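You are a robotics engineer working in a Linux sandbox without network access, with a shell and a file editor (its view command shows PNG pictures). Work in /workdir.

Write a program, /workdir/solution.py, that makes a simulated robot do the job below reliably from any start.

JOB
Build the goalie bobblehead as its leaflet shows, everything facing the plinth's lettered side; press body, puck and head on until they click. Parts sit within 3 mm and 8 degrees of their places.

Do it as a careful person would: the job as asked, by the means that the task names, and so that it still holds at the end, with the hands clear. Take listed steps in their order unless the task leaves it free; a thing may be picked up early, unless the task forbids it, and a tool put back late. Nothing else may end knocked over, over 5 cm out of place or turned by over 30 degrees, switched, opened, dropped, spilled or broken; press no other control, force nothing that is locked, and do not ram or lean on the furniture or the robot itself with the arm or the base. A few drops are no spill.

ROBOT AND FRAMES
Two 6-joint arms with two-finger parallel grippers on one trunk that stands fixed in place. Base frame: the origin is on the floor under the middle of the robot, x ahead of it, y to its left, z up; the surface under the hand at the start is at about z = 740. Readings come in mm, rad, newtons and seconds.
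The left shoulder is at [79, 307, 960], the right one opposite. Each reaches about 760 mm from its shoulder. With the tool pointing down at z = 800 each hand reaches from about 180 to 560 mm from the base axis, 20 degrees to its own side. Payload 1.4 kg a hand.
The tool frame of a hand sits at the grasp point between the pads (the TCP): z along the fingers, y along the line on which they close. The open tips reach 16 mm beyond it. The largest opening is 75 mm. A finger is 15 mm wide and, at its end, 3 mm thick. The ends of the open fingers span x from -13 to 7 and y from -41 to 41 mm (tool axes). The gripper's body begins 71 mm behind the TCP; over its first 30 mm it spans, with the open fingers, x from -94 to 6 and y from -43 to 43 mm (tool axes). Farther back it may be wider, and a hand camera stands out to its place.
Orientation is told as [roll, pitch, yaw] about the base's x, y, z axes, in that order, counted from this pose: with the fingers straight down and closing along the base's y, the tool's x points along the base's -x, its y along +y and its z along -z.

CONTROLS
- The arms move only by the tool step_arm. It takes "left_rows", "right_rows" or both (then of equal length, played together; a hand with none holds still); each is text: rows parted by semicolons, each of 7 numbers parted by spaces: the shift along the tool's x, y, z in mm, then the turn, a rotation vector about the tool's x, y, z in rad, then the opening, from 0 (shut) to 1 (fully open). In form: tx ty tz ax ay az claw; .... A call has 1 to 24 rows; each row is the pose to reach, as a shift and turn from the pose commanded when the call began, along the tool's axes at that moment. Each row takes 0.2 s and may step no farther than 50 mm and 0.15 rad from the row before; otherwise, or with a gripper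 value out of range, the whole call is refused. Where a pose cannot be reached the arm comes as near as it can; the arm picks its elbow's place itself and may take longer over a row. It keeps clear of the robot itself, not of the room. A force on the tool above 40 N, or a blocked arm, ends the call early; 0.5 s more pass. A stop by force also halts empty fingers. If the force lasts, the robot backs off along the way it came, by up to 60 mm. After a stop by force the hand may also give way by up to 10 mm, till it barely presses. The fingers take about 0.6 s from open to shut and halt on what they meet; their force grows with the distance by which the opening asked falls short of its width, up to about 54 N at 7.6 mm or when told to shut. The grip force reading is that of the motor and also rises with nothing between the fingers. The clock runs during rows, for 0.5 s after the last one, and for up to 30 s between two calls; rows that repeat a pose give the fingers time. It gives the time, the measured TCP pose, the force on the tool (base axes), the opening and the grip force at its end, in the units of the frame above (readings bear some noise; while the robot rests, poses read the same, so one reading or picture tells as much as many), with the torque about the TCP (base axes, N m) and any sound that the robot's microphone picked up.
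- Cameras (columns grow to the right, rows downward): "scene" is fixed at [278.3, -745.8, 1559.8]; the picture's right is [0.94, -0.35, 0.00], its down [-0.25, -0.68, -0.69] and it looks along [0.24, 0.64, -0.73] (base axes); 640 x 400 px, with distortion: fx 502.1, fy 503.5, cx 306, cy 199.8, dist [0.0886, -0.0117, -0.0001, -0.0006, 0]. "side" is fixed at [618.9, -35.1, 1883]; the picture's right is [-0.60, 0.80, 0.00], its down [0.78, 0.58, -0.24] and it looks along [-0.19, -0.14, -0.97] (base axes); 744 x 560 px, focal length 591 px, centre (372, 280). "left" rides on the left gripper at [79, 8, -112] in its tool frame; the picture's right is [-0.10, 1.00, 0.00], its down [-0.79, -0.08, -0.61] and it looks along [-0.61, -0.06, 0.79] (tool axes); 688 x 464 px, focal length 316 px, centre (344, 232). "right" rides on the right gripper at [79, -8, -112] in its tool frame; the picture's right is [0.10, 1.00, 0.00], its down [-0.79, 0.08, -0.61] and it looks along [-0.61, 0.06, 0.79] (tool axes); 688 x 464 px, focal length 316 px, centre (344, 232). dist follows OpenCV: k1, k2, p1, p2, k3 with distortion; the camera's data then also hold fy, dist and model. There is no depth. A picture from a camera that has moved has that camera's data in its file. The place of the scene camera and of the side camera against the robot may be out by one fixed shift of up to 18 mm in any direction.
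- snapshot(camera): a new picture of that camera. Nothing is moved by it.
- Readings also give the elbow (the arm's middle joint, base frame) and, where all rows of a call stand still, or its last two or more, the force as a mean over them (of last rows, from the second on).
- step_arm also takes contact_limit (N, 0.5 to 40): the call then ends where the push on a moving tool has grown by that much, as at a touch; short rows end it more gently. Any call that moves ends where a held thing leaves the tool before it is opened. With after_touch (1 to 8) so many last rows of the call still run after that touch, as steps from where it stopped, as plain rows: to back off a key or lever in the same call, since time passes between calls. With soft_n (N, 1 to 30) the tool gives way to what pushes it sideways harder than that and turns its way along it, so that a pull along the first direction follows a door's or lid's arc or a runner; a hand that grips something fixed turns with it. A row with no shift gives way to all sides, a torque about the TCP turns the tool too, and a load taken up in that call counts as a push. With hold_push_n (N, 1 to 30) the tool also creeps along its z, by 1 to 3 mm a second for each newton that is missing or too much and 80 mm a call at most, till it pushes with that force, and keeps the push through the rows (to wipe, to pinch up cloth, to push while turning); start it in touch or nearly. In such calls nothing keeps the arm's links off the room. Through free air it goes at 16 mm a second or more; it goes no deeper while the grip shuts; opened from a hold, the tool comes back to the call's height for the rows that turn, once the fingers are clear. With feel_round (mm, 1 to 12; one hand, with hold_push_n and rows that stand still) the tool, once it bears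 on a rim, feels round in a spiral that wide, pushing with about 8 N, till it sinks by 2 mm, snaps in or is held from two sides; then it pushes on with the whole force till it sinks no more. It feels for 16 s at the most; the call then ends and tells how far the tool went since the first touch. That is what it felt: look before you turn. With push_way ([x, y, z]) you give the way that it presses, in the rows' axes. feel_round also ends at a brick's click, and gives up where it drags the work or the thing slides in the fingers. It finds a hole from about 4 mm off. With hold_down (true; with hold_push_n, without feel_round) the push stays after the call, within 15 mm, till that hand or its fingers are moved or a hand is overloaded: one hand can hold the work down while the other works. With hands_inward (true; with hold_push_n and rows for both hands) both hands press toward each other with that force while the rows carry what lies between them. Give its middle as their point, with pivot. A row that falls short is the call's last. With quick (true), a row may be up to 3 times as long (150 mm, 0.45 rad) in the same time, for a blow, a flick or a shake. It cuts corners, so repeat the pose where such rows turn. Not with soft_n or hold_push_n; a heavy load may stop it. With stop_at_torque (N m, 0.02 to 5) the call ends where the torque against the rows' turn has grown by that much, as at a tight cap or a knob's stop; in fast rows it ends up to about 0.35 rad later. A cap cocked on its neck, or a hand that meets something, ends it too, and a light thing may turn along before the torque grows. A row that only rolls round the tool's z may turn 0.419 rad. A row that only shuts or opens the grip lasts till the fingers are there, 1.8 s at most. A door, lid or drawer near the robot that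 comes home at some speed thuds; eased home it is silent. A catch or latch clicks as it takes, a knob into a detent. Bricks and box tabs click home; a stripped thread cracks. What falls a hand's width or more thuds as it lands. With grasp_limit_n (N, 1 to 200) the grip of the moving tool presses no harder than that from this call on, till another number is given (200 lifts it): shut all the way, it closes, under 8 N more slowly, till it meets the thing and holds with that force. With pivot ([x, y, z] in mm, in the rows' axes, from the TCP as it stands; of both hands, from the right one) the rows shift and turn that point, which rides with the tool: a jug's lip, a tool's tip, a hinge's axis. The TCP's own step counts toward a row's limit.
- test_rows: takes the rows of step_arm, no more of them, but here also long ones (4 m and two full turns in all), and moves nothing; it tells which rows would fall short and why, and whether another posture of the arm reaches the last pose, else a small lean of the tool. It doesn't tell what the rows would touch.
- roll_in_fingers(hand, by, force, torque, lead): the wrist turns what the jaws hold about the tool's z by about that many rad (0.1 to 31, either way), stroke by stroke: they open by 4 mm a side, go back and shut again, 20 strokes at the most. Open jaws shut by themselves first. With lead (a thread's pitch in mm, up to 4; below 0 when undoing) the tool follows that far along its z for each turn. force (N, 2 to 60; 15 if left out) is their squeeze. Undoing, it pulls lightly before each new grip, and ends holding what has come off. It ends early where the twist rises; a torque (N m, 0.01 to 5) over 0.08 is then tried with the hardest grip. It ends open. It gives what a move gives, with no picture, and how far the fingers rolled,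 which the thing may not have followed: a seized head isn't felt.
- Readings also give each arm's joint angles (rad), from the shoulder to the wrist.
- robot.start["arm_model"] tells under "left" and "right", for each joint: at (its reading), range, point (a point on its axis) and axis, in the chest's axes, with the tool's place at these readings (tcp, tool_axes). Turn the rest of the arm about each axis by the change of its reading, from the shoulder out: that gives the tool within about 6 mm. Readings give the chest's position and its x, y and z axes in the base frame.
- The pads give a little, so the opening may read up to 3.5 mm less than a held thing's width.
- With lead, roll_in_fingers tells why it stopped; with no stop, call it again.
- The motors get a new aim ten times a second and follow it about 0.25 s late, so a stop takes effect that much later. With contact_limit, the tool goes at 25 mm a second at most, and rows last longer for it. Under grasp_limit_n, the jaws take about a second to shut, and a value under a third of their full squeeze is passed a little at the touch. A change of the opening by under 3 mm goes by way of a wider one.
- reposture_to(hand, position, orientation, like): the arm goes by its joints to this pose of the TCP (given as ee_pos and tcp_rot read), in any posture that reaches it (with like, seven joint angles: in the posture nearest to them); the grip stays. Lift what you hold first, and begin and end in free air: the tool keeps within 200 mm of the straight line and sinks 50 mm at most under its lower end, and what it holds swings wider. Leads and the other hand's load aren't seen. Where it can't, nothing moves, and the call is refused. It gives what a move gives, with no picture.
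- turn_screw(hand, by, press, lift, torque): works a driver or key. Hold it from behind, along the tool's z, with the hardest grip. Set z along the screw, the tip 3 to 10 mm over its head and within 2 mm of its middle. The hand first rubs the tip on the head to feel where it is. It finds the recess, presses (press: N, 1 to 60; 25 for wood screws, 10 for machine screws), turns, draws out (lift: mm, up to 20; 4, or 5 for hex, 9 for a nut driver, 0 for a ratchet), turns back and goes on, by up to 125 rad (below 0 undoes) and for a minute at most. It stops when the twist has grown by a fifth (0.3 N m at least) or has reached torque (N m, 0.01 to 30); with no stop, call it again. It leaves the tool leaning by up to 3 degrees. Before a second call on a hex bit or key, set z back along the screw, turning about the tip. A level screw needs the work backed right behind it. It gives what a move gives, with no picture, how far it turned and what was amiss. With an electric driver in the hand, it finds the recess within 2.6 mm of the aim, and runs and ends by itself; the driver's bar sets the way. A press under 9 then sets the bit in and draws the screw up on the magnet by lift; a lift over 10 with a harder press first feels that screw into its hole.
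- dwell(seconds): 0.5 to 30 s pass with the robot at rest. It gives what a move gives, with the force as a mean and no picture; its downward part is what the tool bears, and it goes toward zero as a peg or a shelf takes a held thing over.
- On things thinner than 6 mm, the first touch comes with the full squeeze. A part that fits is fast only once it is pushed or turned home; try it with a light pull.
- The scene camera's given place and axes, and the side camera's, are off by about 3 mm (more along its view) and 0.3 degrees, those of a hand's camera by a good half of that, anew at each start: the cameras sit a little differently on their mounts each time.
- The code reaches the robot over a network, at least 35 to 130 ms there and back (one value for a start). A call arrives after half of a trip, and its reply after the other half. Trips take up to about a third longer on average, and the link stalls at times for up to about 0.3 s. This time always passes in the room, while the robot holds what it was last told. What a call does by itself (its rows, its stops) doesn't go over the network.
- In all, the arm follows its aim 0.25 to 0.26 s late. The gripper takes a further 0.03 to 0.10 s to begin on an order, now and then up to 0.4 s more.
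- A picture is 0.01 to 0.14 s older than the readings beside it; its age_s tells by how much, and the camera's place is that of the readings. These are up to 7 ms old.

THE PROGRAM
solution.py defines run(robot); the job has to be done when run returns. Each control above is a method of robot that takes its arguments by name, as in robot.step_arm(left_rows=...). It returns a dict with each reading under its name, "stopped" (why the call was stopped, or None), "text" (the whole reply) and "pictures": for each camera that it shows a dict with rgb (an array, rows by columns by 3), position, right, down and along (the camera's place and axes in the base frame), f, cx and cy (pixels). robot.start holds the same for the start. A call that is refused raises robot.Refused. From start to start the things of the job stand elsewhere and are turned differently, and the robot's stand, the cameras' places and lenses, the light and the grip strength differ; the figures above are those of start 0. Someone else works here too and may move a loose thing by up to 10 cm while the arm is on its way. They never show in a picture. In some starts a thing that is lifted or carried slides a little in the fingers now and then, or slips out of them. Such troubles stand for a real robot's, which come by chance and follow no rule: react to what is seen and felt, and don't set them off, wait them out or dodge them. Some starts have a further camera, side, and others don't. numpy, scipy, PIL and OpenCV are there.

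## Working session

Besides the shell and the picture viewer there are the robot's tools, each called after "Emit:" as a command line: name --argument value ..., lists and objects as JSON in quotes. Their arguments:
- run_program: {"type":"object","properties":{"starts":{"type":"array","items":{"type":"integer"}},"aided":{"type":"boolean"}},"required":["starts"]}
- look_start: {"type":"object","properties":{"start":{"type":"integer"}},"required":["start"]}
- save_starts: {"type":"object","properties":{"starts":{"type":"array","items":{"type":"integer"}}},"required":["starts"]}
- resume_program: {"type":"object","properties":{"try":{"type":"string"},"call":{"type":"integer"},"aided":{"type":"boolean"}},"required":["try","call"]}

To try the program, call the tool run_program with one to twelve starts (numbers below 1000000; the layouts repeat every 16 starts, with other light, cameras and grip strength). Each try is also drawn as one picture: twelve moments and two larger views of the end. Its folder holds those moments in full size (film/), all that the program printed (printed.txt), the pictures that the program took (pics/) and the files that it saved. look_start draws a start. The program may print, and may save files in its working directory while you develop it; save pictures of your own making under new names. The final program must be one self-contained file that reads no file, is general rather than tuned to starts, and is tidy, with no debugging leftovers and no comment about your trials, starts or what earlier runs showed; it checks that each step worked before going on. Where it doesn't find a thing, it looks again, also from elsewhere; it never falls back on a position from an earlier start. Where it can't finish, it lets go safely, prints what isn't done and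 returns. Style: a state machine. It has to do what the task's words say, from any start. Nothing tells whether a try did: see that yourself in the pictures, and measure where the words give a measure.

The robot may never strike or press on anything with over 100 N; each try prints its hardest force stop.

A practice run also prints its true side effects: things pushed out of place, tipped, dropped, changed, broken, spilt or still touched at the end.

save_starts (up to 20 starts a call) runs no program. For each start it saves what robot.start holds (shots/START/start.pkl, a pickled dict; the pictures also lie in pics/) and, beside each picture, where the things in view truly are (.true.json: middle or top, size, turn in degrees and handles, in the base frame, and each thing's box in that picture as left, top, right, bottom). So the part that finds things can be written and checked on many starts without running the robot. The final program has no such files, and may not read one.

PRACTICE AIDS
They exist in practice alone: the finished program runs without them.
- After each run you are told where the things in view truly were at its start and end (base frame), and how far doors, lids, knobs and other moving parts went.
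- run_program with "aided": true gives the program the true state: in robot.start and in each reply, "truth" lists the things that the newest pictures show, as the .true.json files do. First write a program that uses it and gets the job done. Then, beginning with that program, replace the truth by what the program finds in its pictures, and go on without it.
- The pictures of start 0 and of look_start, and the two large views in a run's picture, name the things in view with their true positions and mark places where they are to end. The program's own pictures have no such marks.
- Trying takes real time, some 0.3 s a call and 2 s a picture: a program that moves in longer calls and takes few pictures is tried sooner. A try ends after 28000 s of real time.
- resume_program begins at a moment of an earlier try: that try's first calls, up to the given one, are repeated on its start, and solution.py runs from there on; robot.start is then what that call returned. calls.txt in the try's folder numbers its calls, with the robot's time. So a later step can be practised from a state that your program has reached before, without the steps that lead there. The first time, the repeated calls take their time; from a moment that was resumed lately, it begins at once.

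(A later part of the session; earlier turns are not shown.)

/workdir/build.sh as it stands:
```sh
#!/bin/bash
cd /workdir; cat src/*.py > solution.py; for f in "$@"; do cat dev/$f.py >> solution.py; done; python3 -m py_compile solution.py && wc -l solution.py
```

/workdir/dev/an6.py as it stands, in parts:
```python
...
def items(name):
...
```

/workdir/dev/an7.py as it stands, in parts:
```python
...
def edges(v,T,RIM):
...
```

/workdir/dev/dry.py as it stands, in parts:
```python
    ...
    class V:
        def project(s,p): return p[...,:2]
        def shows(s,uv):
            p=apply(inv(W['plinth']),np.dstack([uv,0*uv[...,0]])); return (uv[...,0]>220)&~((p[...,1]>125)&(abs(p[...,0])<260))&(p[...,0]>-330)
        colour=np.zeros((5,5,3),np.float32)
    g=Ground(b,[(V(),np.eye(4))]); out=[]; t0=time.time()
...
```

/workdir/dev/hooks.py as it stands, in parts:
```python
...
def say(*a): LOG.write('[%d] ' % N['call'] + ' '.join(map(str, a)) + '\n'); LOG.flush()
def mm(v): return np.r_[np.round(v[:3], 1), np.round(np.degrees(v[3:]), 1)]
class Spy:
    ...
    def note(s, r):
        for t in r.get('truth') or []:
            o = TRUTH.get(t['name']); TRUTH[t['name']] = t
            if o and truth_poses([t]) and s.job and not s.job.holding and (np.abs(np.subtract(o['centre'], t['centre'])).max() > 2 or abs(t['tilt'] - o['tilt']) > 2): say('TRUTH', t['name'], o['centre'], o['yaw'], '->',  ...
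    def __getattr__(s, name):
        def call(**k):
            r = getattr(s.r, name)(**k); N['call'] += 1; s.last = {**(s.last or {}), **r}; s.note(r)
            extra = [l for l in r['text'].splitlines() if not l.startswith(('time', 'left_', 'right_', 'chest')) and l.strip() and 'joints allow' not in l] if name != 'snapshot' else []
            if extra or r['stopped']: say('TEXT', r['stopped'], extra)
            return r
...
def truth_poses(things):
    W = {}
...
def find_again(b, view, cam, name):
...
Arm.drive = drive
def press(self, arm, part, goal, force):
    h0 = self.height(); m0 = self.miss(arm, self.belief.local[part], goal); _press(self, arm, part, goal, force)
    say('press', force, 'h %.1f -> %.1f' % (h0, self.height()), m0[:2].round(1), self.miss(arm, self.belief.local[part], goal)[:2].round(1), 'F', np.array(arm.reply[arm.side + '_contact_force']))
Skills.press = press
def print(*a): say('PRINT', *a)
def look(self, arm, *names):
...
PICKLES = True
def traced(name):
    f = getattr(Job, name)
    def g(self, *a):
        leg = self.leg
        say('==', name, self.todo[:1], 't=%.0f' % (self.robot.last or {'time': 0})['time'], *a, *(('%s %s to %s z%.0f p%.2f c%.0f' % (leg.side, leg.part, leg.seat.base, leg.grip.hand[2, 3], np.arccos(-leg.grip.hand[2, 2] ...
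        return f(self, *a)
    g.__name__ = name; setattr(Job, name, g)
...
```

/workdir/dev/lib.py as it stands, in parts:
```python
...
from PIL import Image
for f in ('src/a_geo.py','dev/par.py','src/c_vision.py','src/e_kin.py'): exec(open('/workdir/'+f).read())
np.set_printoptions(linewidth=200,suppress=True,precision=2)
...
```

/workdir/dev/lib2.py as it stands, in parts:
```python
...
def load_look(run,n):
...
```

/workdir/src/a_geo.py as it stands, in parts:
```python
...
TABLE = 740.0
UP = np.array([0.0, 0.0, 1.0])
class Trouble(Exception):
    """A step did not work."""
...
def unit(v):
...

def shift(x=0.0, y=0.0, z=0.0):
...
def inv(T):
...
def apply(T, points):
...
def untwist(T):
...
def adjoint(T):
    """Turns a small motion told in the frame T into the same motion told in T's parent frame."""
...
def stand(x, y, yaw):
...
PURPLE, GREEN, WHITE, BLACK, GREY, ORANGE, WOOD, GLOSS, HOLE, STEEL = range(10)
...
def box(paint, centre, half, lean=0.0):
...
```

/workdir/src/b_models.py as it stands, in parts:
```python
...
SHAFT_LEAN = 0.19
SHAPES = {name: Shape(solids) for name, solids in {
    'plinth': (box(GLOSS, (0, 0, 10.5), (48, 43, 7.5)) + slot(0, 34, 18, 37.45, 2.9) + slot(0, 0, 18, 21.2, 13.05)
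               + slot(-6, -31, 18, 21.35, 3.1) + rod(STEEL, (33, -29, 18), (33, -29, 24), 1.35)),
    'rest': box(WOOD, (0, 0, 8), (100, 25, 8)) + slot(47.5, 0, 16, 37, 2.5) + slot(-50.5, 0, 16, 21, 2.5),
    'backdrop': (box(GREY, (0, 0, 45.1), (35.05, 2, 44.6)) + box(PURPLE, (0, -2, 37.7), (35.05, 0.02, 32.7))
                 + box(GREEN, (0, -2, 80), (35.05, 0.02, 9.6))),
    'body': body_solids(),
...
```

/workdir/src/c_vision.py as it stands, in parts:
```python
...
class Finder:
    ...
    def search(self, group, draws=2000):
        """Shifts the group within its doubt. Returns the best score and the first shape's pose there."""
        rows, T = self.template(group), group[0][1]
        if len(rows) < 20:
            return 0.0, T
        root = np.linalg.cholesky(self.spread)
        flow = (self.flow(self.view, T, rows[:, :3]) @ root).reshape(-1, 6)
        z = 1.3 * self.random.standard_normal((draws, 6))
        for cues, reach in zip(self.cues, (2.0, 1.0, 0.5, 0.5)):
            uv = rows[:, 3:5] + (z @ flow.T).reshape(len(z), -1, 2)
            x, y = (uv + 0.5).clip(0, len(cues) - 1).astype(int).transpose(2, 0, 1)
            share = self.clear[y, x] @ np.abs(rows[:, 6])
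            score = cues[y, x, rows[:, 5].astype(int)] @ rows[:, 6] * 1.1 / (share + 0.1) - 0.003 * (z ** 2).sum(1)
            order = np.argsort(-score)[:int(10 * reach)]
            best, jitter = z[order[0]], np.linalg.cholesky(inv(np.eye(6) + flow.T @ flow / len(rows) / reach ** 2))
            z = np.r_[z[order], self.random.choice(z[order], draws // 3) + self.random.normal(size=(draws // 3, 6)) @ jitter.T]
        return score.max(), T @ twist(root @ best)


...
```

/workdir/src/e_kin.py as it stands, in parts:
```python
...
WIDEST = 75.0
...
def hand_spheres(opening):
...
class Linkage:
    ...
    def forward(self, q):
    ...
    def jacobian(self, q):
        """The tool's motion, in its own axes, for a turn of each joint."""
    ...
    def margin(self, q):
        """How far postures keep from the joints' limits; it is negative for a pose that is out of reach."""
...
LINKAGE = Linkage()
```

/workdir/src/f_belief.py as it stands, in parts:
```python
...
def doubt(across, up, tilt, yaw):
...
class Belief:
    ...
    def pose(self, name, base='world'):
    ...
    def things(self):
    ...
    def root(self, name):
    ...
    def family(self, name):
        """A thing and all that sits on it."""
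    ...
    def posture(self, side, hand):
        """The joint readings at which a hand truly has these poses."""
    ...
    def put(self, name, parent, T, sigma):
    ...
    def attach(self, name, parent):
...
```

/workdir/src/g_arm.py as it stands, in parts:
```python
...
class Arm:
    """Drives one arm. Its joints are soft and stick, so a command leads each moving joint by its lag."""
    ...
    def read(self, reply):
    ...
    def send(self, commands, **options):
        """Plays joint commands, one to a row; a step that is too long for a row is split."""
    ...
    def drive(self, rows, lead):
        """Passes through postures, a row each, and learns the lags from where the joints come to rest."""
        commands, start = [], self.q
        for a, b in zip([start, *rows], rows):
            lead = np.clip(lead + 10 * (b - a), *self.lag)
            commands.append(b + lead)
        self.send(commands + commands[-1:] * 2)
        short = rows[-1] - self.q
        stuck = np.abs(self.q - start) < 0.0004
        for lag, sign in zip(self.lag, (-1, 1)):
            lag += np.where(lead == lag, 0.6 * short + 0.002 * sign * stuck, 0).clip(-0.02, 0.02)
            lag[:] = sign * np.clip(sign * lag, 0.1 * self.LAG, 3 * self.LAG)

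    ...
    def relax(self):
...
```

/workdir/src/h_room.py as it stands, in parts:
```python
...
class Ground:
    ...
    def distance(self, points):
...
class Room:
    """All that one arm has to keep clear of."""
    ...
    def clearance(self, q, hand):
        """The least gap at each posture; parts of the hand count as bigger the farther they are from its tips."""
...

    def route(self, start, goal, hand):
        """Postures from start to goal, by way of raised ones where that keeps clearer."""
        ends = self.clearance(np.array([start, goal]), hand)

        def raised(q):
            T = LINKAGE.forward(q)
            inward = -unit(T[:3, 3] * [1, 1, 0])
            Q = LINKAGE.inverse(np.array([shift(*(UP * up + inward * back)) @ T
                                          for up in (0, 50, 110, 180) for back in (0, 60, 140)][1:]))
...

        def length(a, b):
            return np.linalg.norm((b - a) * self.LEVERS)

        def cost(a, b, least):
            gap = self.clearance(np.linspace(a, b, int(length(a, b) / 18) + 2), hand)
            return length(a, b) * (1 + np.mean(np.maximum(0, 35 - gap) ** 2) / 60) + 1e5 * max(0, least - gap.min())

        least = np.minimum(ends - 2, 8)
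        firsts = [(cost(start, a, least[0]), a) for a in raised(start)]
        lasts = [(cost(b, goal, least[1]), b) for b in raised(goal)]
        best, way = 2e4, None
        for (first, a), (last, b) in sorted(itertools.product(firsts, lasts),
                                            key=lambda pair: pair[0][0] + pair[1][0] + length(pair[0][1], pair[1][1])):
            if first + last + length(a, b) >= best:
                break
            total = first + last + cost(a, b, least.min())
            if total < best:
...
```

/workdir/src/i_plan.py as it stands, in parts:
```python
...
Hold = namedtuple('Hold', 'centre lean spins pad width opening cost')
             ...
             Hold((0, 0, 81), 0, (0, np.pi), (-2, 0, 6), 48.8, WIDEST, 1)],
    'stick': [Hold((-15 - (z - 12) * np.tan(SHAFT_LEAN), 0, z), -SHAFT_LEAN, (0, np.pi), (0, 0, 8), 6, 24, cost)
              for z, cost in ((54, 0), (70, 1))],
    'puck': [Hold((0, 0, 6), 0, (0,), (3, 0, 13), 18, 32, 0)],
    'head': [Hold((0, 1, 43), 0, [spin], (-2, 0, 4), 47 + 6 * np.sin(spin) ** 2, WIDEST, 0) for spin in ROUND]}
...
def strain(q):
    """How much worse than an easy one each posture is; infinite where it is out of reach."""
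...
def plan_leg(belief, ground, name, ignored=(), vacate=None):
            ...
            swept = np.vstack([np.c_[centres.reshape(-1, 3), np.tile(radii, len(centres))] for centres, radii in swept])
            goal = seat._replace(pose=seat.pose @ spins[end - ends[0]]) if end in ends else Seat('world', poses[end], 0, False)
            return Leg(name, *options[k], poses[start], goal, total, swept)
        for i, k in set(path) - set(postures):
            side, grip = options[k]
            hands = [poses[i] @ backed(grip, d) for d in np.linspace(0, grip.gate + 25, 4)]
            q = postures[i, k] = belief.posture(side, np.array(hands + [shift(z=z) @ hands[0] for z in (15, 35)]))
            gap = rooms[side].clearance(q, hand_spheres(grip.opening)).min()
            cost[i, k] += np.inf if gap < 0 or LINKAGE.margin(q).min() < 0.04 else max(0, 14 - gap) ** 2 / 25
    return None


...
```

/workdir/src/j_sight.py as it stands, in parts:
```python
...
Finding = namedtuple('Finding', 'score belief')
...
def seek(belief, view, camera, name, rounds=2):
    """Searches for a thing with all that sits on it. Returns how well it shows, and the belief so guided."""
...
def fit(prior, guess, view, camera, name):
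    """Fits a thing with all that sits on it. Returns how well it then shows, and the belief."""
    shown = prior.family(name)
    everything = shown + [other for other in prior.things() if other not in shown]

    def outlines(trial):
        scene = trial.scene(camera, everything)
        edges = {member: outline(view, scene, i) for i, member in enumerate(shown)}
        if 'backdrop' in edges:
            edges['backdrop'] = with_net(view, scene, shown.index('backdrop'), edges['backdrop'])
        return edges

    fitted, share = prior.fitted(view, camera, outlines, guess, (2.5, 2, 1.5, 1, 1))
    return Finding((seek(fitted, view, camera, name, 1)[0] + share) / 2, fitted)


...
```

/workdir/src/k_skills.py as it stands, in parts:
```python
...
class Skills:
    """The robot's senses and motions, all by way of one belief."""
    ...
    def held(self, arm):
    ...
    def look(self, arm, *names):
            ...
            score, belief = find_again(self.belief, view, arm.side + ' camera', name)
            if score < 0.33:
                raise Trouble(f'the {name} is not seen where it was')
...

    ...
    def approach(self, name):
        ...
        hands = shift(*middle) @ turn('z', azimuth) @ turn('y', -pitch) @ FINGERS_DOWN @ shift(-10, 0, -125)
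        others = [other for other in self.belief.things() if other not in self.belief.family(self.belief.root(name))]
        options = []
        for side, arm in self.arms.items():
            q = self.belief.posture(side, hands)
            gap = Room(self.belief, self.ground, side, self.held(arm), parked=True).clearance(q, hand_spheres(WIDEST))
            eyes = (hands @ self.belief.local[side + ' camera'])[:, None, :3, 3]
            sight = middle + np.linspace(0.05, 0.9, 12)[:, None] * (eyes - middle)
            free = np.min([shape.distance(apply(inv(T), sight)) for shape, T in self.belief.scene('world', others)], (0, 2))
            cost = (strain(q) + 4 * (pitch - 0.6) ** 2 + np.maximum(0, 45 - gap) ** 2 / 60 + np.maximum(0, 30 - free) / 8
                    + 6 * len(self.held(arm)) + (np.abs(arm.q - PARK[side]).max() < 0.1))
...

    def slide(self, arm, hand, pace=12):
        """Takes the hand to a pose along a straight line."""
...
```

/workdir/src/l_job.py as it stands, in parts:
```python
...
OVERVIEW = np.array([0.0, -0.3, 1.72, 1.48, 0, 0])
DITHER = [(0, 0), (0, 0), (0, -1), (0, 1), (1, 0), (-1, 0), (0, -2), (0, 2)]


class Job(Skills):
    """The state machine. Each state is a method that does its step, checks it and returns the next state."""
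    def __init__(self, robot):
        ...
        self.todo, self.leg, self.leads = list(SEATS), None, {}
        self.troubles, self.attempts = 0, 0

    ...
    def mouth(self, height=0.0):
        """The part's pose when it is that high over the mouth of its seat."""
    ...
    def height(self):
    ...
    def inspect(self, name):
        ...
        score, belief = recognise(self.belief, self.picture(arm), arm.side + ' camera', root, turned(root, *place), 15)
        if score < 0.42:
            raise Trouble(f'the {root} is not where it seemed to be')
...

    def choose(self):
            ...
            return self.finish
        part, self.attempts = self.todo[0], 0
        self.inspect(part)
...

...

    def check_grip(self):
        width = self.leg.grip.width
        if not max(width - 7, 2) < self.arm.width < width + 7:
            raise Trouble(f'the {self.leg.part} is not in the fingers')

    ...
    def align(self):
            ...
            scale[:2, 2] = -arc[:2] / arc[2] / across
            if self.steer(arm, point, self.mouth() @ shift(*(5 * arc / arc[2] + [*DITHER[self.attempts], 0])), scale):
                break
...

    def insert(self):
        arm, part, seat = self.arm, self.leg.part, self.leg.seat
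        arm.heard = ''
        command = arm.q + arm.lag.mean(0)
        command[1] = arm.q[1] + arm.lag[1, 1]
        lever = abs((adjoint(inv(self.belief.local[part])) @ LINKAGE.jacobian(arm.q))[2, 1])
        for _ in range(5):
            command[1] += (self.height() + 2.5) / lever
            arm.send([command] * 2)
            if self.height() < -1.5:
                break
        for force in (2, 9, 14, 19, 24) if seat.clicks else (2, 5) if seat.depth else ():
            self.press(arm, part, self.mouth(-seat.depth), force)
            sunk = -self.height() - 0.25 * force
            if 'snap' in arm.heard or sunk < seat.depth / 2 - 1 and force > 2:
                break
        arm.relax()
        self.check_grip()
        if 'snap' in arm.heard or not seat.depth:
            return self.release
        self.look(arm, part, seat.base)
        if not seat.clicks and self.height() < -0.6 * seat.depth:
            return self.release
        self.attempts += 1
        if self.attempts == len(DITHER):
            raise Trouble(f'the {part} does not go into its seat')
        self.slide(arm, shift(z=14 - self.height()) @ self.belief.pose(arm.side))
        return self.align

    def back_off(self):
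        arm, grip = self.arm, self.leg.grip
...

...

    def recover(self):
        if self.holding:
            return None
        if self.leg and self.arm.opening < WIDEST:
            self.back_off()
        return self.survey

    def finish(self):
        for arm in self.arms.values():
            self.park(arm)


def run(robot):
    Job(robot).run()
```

```bash
cd /workdir && python3 - <<'E'
s=open('src/b_models.py').read()
s=s.replace("box(GLOSS, (0, 0, 10.5), (48, 43, 7.5))","box(GLOSS, (0, 0, 10.35), (47.95, 43, 7.65))")
s=s.replace("(0, 0, 45.1), (35.05, 2, 44.6))","(0, 0, 45), (35.55, 2, 44.55))").replace("(35.05, 0.02, 32.7)","(35.3, 0.02, 32.7)").replace("(0, -2, 80), (35.05, 0.02, 9.6)","(0, -2, 79.95), (35.5, 0.02, 9.55)")
open('src/b_models.py','w').write(s)

s=open('src/c_vision.py').read()
s=s.replace("share = self.clear[y, x] @ np.abs(rows[:, 6])","share = np.maximum(self.clear[y, x] @ np.abs(rows[:, 6]), 0.45)")
open('src/c_vision.py','w').write(s)

s=open('src/j_sight.py').read()
s=s.replace('''    return Finding((seek(fitted, view, camera, name, 1)[0] + share) / 2, fitted)
''','''    before, after = (sum(len(edges.uv) for edges in outlines(each).values()) for each in (prior, fitted))
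    return Finding((seek(fitted, view, camera, name, 1)[0] + share) / 2 * min(1, 1.3 * after / (before + 1)), fitted)
''')
open('src/j_sight.py','w').write(s)

s=open('src/g_arm.py').read()
s=s.replace('''        short = rows[-1] - self.q
''','''        short = rows[-1] - self.q
        if np.linalg.norm(LINKAGE.jacobian(self.q)[:3] @ short) > 13:
            self.relax()
            raise Trouble(f'the {self.side} hand is held up')
''').replace("0.1 * self.LAG, 3 * self.LAG","0.1 * self.LAG, 2.2 * self.LAG")
open('src/g_arm.py','w').write(s)

s=open('src/h_room.py').read()
s=s.replace('''    def route(self''','''    def sight(self, hands, target):
        """How far the camera's line of sight to a point keeps from the things, for each pose of the hand."""
        eyes = (hands @ self.belief.local[self.side + ' camera'])[..., None, :3, 3]
        line = target + np.linspace(0.2, 0.9, 20)[:, None] * (eyes - target)
        return np.min([shape.distance(apply(inv(T), line)).min(-1) for shape, T in self.scene], axis=0)

    def route(self''')
s=s.replace('''            gap = self.clearance(np.linspace(a, b, int(length(a, b) / 18) + 2), hand)
            return length(a, b) * (1 + np.mean(np.maximum(0, 35 - gap) ** 2) / 60) + 1e5 * max(0, least - gap.min())
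''','''            q = np.linspace(a, b, int(length(a, b) / 18) + 2)
            gap, low = self.clearance(q, hand), np.clip(1 - (apply(LINKAGE.forward(q), hand[:, :3])[..., 2].min(1) + foot) / 150, 0, 1)
            return length(a, b) * np.mean(1 + np.maximum(0, 35 - gap) ** 2 / 60 + 8 * low) + 1e5 * max(0, least - gap.min())
''').replace("        least = np.minimum(ends - 2, 8)\n","        least, foot = np.minimum(ends - 2, 8), self.belief.pose(self.side + ' foot')[2, 3] - TABLE\n")
open('src/h_room.py','w').write(s)

s=open('src/i_plan.py').read()
a=s.index("    'stick': [Hold("); b=s.index("    'puck': [Hold(")
s=s[:a]+'''    'stick': [Hold((-15 - (z - 12) * np.tan(SHAFT_LEAN), 0, z), -SHAFT_LEAN, (0, np.pi), (0, 0, 10), width, 26, cost)
              for z, width, cost in ((34, 9.8, 0), (54, 6, 0.5), (72, 6, 1.5))],
'''+s[b:]
s=s.replace('''            cost[i, k] += np.inf if gap < 0 or LINKAGE.margin(q).min() < 0.04 else max(0, 14 - gap) ** 2 / 25
''','''            sight = rooms[side].sight(hands[0], poses[i][:3, 3] + 12 * UP)
            cost[i, k] += max(0, 14 - gap) ** 2 / 25 + max(0, 4 - gap) ** 2 + 5 * np.clip(8 - sight, 0, 8)
            if gap < 0 or LINKAGE.margin(q).min() < 0.04:
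                cost[i, k] = np.inf
''')
open('src/i_plan.py','w').write(s)

s=open('src/k_skills.py').read()
s=s.replace("if score < 0.33:","if score < 0.42:")
a=s.index("        others = [other for other in self.belief.things() if other not in self.belief.family(self.belief.root(name))]"); b=s.index("            cost = (strain(q)")
s=s[:a]+'''        options = []
        for side, arm in self.arms.items():
            q = self.belief.posture(side, hands)
            gap = Room(self.belief, self.ground, side, self.held(arm), parked=True).clearance(q, hand_spheres(WIDEST))
            free = Room(self.belief, self.ground, side, [name, *self.held(arm)]).sight(hands, middle)
'''+s[b:]
s=s.replace("np.maximum(0, 30 - free) / 8","np.maximum(0, 25 - free) / 5")
a=s.index("    def press(self")
s=s[:a]+'''    def lower(self, arm, part, goal):
        """Lowers a held part to its goal's height by the shoulder alone, or till it rests on something."""
        point, command = self.belief.local[part], arm.q + arm.lag.mean(0)
        lever = abs((adjoint(inv(point)) @ LINKAGE.jacobian(arm.q))[2, 1])
        command[1] = arm.q[1] + arm.lag[1, 1]
        for _ in range(3):
            left = -self.miss(arm, point, goal)[2]
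            if left < 1 or (command[1] - arm.q[1] - arm.lag[1, 1]) * lever > 3.5:
                break
            command[1] += left / lever
            arm.send([command] * 2)

'''+s[a:]
open('src/k_skills.py','w').write(s)

s=open('src/l_job.py').read()
s=s.replace('''DITHER = [(0, 0), (0, 0), (0, -1), (0, 1), (1, 0), (-1, 0), (0, -2), (0, 2)]
''','''

def next_aim(misses):
    """The likeliest place of a seat's mouth about the one that is seen, given where the part did not go in."""
    places = np.array(list(itertools.product(np.arange(-3, 3.1, 0.25), repeat=2)))
    odds = np.exp(-0.5 * ((places / [1.0, 1.4]) ** 2).sum(1))
    for miss in misses:
        odds *= 1 - 0.75 * np.exp(-0.5 * ((places - miss) ** 2).sum(1) / 0.8 ** 2)
    return places[odds.argmax()]
''')
s=s.replace("self.troubles, self.attempts = 0, 0","self.troubles, self.misses = 0, []").replace("part, self.attempts = self.todo[0], 0","part, self.misses = self.todo[0], []")
s=s.replace("shift(*(5 * arc / arc[2] + [*DITHER[self.attempts], 0]))","shift(*(4.5 * arc / arc[2] + [*next_aim(self.misses), 0]))")
a=s.index("    def insert(self"); b=s.index("    def back_off(")
s=s[:a]+'''    def insert(self):
        """Sinks the part by small steps. It presses harder only once it is seen to have gone in."""
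        arm, part, seat = self.arm, self.leg.part, self.leg.seat
        arm.heard, force = '', 2
        self.lower(arm, part, self.mouth(-2.5))
        landing = (inv(self.mouth()) @ self.belief.pose(part))[:2, 3]
        for _ in range(16 if seat.depth else 0):
            before = self.height()
            self.press(arm, part, self.mouth(max(before - 3, -seat.depth - 1)), force)
            if 'snap' in arm.heard:
                break
            if before - self.height() < 1:
                self.look(arm, part, seat.base)
                force += 2 if force == 2 else 4
                if force > (4 if self.height() > -1.8 else 24 if seat.clicks else 8 if self.height() > 2 - seat.depth else 0):
                    break
        seated = 'snap' in arm.heard if seat.clicks else self.height() < -0.6 * seat.depth or not seat.depth
        arm.relax()
        self.check_grip()
        if seated:
            return self.release
        self.misses.append(landing)
        if len(self.misses) == 8:
            raise Trouble(f'the {part} does not go into its seat')
        self.slide(arm, shift(z=12 - self.height()) @ self.belief.pose(arm.side))
        return self.align

'''+s[b:]
open('src/l_job.py','w').write(s)

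s=open('dev/hooks.py').read()
s=s.replace("def traced(name):",'''_rel, _low = Job.release, Skills.lower
def release(self):
    leg = self.leg
    if leg.seat.depth:
        b = self.belief; self.look(self.arm, leg.part, leg.seat.base); T = self.belief.pose(leg.part, leg.seat.base); ray = unit(self.belief.pose(self.arm.side + ' camera', leg.part)[:3, 3])
        say('SEATED', leg.part, mm(untwist(inv(leg.seat.pose) @ T)), 'eye', ray, 'misses', np.round(self.misses, 1).tolist()); self.belief = b
    return _rel(self)
Job.release = release
def lower(self, arm, part, goal):
    _low(self, arm, part, goal); say('lower', mm(untwist(inv(self.mouth()) @ self.belief.pose(part))), 'w=%.1f' % arm.width)
Skills.lower = lower
_fin = Arm.fingers
def fingers(self, opening):
    _fin(self, opening); opening or say('shut', self.width)
Arm.fingers = fingers
def traced(name):''')
s=s.replace("m0[:2].round(1), self.miss(arm, self.belief.local[part], goal)[:2].round(1), 'F'","-self.miss(arm, self.belief.local[part], goal)[:2].round(1), 'F'")
s=s.replace("""if extra or r['stopped']: say('TEXT', r['stopped'], extra)""","""if extra: say('TEXT', *extra)""")
open('dev/hooks.py','w').write(s)
E
cat > /tmp/a.py <<'E'
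exec(open('/workdir/dev/lib2.py').read())
for n in (65,66,67,70,73,74,75,19,27,14,55):
    b,view,side,names=load_look('014_start2',n); cam=side+' camera'
    print(n,[(m,round(float(find_again(b,view,cam,b.root(m)).score),2)) for m in names])
E
python3 /tmp/a.py; sed -i 's/        colour=np.zeros((5,5,3),np.float32)/        odds=np.ones((5,5,3),np.float32)/' dev/dry.py; (python3 dev/dry.py 0 1 2 3 4 5 6 7 > /tmp/d1 & python3 dev/dry.py 8 9 10 11 12 13 14 15 > /tmp/d2; wait; cat /tmp/d1 /tmp/d2); ./build.sh hooks aided
```

```text
65 [('puck', 0.29)]
66 [('puck', 0.3)]
67 [('puck', 0.27)]
70 [('puck', 0.81)]
73 [('puck', 0.92)]
74 [('puck', 0.75), ('plinth', 0.64)]
75 [('puck', 0.17), ('plinth', 0.68)]
19 [('backdrop', 0.75), ('plinth', 0.38)]
27 [('backdrop', 0.85), ('plinth', 0.5)]
14 [('backdrop', 0.61)]
55 [('stick', 0.76), ('plinth', 0.6)]
0 18s back:r z52 p0.55 c13|body:l z70 p0.55 c24>(520,0)|body:r z70 p0.55 c12|stic:r z80 p0.58 c17|puck:l z18 p0.70 c87>(360,-200)|puck:r z18 p0.70 c43|head:r z46 p0.40 c25>(400,-80)|head:r z45 p0.70 c13
1 5s back:r z52 p0.40 c12|body:r z86 p0.25 c14|stic:r z81 p0.44 c17|puck:r z18 p0.70 c43|head:r z46 p0.40 c12
2 6s head:r z46 p0.40 c24>(400,-80)|back:r z65 p1.00 c16|body:l z86 p0.40 c26>(320,0)|body:l z70 p0.55 c12|stic:r z80 p0.72 c18|puck:r z18 p0.70 c44|head:l z46 p0.40 c12
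3 4s back:r z67 p0.25 c13|body:l z81 p1.28 c23|stic:r z81 p0.44 c17|puck:r z18 p0.70 c43|head:r z46 p0.40 c12
4 4s back:r z52 p0.40 c12|body:r z69 p0.70 c25>(480,-320)|body:r z70 p0.55 c12|stic:r z81 p0.44 c17|puck:r z18 p0.70 c44|head:r z46 p0.40 c12
5 3s back:r z52 p0.40 c12|body:r z70 p0.55 c12|stic:r z81 p0.44 c17|puck:r z18 p0.70 c43|head:r z46 p0.40 c12
6 4s back:r z82 p0.40 c15|body:r z69 p0.70 c25>(480,-80)|body:r z70 p0.55 c12|stic:r z81 p0.44 c17|puck:r z18 p0.70 c44|head:r z45 p0.55 c12
7 4s back:r z68 p0.10 c14|body:r z86 p0.40 c25>(320,0)|body:l z70 p0.55 c12|stic:r z81 p0.44 c17|puck:r z18 p0.70 c43|head:r z46 p0.25 c13
8 6s back:r z51 p0.70 c13|body:r z70 p0.55 c12|stic:r z80 p0.58 c17|puck:r z18 p0.70 c44|head:l z46 p0.40 c25>(360,0)|head:r z45 p0.70 c13
9 4s back:r z82 p0.40 c16|body:r z70 p0.55 c12|stic:r z81 p0.44 c17|puck:r z18 p0.70 c44|head:r z45 p0.55 c12
10 4s back:r z52 p0.40 c12|body:r z70 p0.55 c12|stic:r z81 p0.44 c17|puck:r z18 p0.70 c43|head:r z46 p0.40 c12
11 4s back:r z52 p0.40 c12|body:r z70 p0.55 c12|stic:r z81 p0.44 c17|puck:r z18 p0.70 c43|head:r z46 p0.40 c12
12 5s back:r z52 p0.55 c12|body:r z69 p0.70 c25>(440,-80)|body:r z70 p0.55 c12|stic:r z81 p0.44 c17|puck:r z18 p0.70 c44|head:r z45 p0.70 c25>(440,-520)|head:r z45 p0.55 c12
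13 4s back:r z52 p0.25 c13|body:r z70 p0.55 c12|stic:r z81 p0.44 c17|puck:r z18 p0.70 c44|head:r z46 p0.40 c12
14 5s back:r z52 p0.40 c12|body:r z70 p0.55 c13|stic:r z81 p0.44 c17|puck:r z18 p0.70 c43|head:l z46 p0.40 c24>(320,80)|head:r z46 p0.40 c12
15 8s body:r z70 p0.55 c25>(440,-80)|back:r z88 p1.35 c50|body:l z70 p0.55 c12|stic:r z39 p1.01 c18|head:l z46 p0.40 c24>(320,160)|puck:l z18 p0.70 c44|head:l z46 p0.40 c12
1647 solution.py
```

```bash
cd /workdir && python3 - <<'E'
s=open('src/i_plan.py').read()
s=s.replace("Hold((0, 0, 6), 0, (0,), (3, 0, 13), 18, 32, 0)","Hold((0, 0, 7), 0, (0,), (3.5, 0, 13.5), 18, 32, 0)")
open('src/i_plan.py','w').write(s)
s=open('src/l_job.py').read()
s=s.replace('''    def check_grip(self):
        width = self.leg.grip.width
        if not max(width - 7, 2) < self.arm.width < width + 7:
''','''    def gripped(self):
        width = self.leg.grip.width
        return max(width - 7, 2) < self.arm.width < width + 7

    def check_grip(self):
        if not self.gripped():
''')
a=s.index("    def recover(self"); b=s.index("    def finish(")
s=s[:a]+'''    def recover(self):
        """Gets the hand clear of the work after a step that failed, with the part if it still holds it."""
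        if self.holding and self.gripped():
            if self.belief.pose(self.leg.part)[2, 3] < self.mouth(25)[2, 3]:
                self.slide(self.arm, shift(z=30) @ self.belief.pose(self.arm.side))
            return self.survey
        if self.holding:
            self.belief.attach(self.leg.part, 'world')
            self.belief.put(self.leg.part, 'world', stand(*self.belief.pose(self.leg.part)[:2, 3], 0), doubt(30, 0, 0, 1))
            if self.arm.width > 2:
                self.lower(self.arm, np.eye(4), 40)
        if self.leg:
            self.back_off()
            self.leg = None
        return self.survey

'''+s[b:]
s=s.replace("self.lower(arm, part, self.mouth(-2.5))","self.lower(arm, self.belief.local[part], self.height() + 2.5)")
s=s.replace("        part, self.misses = self.todo[0], []","        part, self.leg, self.misses = self.todo[0], None, []")
open('src/l_job.py','w').write(s)
s=open('src/k_skills.py').read()
a=s.index("    def lower(self"); b=s.index("    def press(")
s=s[:a]+'''    def lower(self, arm, point, distance):
        """Lowers a frame that rides with the hand by the shoulder alone, that far or till it rests on something."""
        start, command = self.belief.pose(arm.side) @ point, arm.q + arm.lag.mean(0)
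        lever = -start[2, :3] @ (adjoint(inv(point)) @ LINKAGE.jacobian(arm.q))[:3, 1]
        command[1] = arm.q[1] + arm.lag[1, 1]
        while True:
            left = (self.belief.pose(arm.side) @ point - start)[2, 3] + distance
            if left < 1 or (command[1] - arm.q[1] - arm.lag[1, 1]) * lever > 3.5:
                return
            command[1] += min(left, 8) / lever
            arm.send([command] * 2)

'''+s[b:]
open('src/k_skills.py','w').write(s)
s=open('dev/hooks.py').read()
s=s.replace("""def lower(self, arm, part, goal):
    _low(self, arm, part, goal); say('lower', mm(untwist(inv(self.mouth()) @ self.belief.pose(part)))""","""def lower(self, arm, point, d):
    _low(self, arm, point, d); say('lower', mm(untwist(inv(self.mouth()) @ self.belief.pose(self.leg.part)))""")
s=s.replace("if o and truth_poses([t]) and s.job and not s.job.holding and (","if o and truth_poses([t]) and s.job and not (s.job.holding and s.job.leg.part in truth_poses([t])) and (")
open('dev/hooks.py','w').write(s)
E
./build.sh hooks aided
```

```text
1659 solution.py
```

Emit:
run_program --starts '[1,2,5]' --aided true

```text
start 1: the program ran to its end; ended at 430 s after 236 calls; force stops 0; side effects: none; picture: runs/015_start1/film.png
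truly, at the start (base frame, mm): backdrop board middle [477.0, -394.0, 791.0], turned -84.0 degrees; goalie stick middle [466.0, -292.0, 787.0], turned -84.0 degrees; goalie body middle [326.0, -311.0, 786.0], turned 169.0 degrees; tiny puck middle [475.0, -49.0, 745.0], turned -39.0 degrees; polar bear head middle [419.0, -519.0, 772.0], turned 25.0 degrees; neck spring middle [325.0, -317.0, 855.0], turned to -0.0 degrees (shut 0.0, open 10.0); bobblehead plinth middle [455.0, -150.0, 752.0], turned -90.0 degrees; small sage tin middle [-85.0, -612.0, 768.0], turned 180.0 degrees; small cherry jar middle [-85.0, -522.0, 773.0], turned 180.0 degrees; yellow button cap middle [430.0, 170.0, 749.0], turned -90.0 degrees; battery cover middle [510.0, 150.0, 758.0], turned -90.0 degrees; blue battery middle [430.0, 238.0, 765.0], turned -90.0 degrees; slotted rest middle [472.0, -347.0, 748.0], turned -84.0 degrees; blue battery middle [495.0, 238.0, 765.0], turned -90.0 degrees; mini ginger ale can middle [-185.0, -522.0, 784.0], turned 180.0 degrees; thumb nut middle [430.0, 300.0, 747.0], turned -90.0 degrees
truly, at the end (base frame, mm): backdrop board middle [487.0, -150.0, 791.0], turned -89.0 degrees; goalie stick middle [424.0, -140.0, 789.0], turned -89.0 degrees; goalie body middle [449.0, -151.0, 799.0], turned -89.0 degrees; tiny puck middle [426.0, -184.0, 763.0], turned 32.0 degrees; polar bear head middle [454.0, -151.0, 884.0], turned 2.0 degrees; goal light base middle [470.0, 487.0, 769.0], turned -90.0 degrees; thumb nut middle [430.0, 300.0, 747.0], turned -90.0 degrees; slotted rest middle [471.0, -347.0, 748.0], turned -84.0 degrees; neck spring middle [455.0, -151.0, 867.0], turned to 0.9 degrees (shut 0.0, open 10.0); blue battery middle [430.0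, 238.0, 765.0], turned -90.0 degrees; thumb nut middle [495.0, 300.0, 747.0], turned -90.0 degrees; blue battery middle [495.0, 238.0, 765.0], turned -90.0 degrees; yellow button cap middle [430.0, 170.0, 749.0], turned -90.0 degrees; bulb rest middle [435.0, 685.0, 749.0], turned -90.0 degrees; small cherry jar middle [-85.0, -522.0, 773.0], turned 180.0 degrees; bobblehead plinth middle [455.0, -151.0, 752.0], turned -89.0 degrees
truly, parts that move: neck spring turns from 0 (shut) to 10 (open) degrees: -0 at the start, -10 to 0.9 on the way, 0.9 at the end

start 2: the program ran to its end; ended at 772 s after 412 calls; force stops 0; side effects: none; picture: runs/015_start2/film.png
truly, at the start (base frame, mm): backdrop board middle [605.0, 37.0, 791.0], turned -14.0 degrees; goalie stick middle [505.0, 62.0, 787.0], turned -14.0 degrees; goalie body middle [559.0, 223.0, 786.0], turned 125.0 degrees; tiny puck middle [411.0, 109.0, 745.0], turned -36.0 degrees; polar bear head middle [322.0, 147.0, 772.0], turned 175.0 degrees; bobblehead plinth middle [428.0, 216.0, 752.0], turned -45.0 degrees; neck spring middle [555.0, 220.0, 855.0], turned to -0.0 degrees (shut 0.0, open 10.0); battery cover middle [255.0, 467.0, 758.0], turned -45.0 degrees; blue battery middle [182.0, 518.0, 765.0], turned -45.0 degrees; goalie bobblehead leaflet middle [596.0, 447.0, 873.0], turned -59.0 degrees; slotted rest middle [559.0, 49.0, 748.0], turned -14.0 degrees; small cherry jar middle [309.0, -429.0, 773.0], turned -135.0 degrees; thumb nut middle [138.0, 562.0, 747.0], turned -45.0 degrees
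truly, at the end (base frame, mm): backdrop board middle [452.0, 240.0, 791.0], turned -45.0 degrees; goalie stick middle [398.0, 202.0, 789.0], turned -46.0 degrees; goalie body middle [424.0, 212.0, 798.0], turned -46.0 degrees; tiny puck middle [430.0, 172.0, 763.0], turned 53.0 degrees; polar bear head middle [426.0, 215.0, 896.0], turned 44.0 degrees; mini ginger ale can middle [238.0, -500.0, 784.0], turned -135.0 degrees; small cherry jar middle [309.0, -429.0, 773.0], turned -135.0 degrees; battery cover middle [255.0, 467.0, 758.0], turned -45.0 degrees; yellow button cap middle [184.0, 424.0, 749.0], turned -45.0 degrees; small juice box middle [302.0, -564.0, 782.0], turned -135.0 degrees; blue battery middle [182.0, 518.0, 765.0], turned -45.0 degrees; blue battery middle [136.0, 472.0, 765.0], turned -45.0 degrees; small sage tin middle [373.0, -493.0, 768.0], turned -135.0 degrees; neck spring middle [428.0, 216.0, 866.0], turned to 1.6 degrees (shut 0.0, open 10.0); thumb nut middle [138.0, 562.0, 747.0], turned -45.0 degrees; chilling stone box middle [394.0, -585.0, 758.0], turned -135.0 degrees
truly, parts that move: neck spring turns from 0 (shut) to 10 (open) degrees: -0 at the start, -3.4 to 1.6 on the way, 1.6 at the end

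start 5: the program ran to its end; ended at 384 s after 211 calls; force stops 0; side effects: none; picture: runs/015_start5/film.png
truly, at the start (base frame, mm): backdrop board middle [409.0, -460.0, 791.0], turned -73.0 degrees; goalie stick middle [379.0, -361.0, 787.0], turned -73.0 degrees; goalie body middle [497.0, 14.0, 786.0], turned -103.0 degrees; tiny puck middle [384.0, -273.0, 745.0], turned 56.0 degrees; polar bear head middle [537.0, -275.0, 772.0], turned -30.0 degrees; neck spring middle [502.0, 13.0, 855.0], turned to -0.0 degrees (shut 0.0, open 10.0); slotted rest middle [395.0, -414.0, 748.0], turned -73.0 degrees; bobblehead plinth middle [505.0, -150.0, 752.0], turned -90.0 degrees; yellow button cap middle [480.0, 170.0, 749.0], turned -90.0 degrees; small cherry jar middle [-35.0, -522.0, 773.0], turned 180.0 degrees; battery cover middle [560.0, 150.0, 758.0], turned -90.0 degrees; blue battery middle [480.0, 238.0, 765.0], turned -90.0 degrees
truly, at the end (base frame, mm): backdrop board middle [538.0, -150.0, 791.0], turned -90.0 degrees; goalie stick middle [473.0, -139.0, 789.0], turned -90.0 degrees; goalie body middle [498.0, -150.0, 798.0], turned -90.0 degrees; tiny puck middle [475.0, -183.0, 763.0], turned 161.0 degrees; polar bear head middle [502.0, -150.0, 883.0], turned 0.0 degrees; slotted rest middle [394.0, -414.0, 748.0], turned -73.0 degrees; small cherry jar middle [-35.0, -522.0, 773.0], turned 180.0 degrees; thumb nut middle [480.0, 300.0, 747.0], turned -90.0 degrees; goal light base middle [520.0, 487.0, 769.0], turned -90.0 degrees; neck spring middle [504.0, -150.0, 866.0], turned to 1.4 degrees (shut 0.0, open 10.0); blue battery middle [480.0, 238.0, 765.0], turned -90.0 degrees; small sage tin middle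 [-35.0, -612.0, 768.0], turned 180.0 degrees; thumb nut middle [545.0, 300.0, 747.0], turned -90.0 degrees
truly, parts that move: neck spring turns from 0 (shut) to 10 (open) degrees: -0 at the start, -3.9 to 1.4 on the way, 1.4 at the end
```

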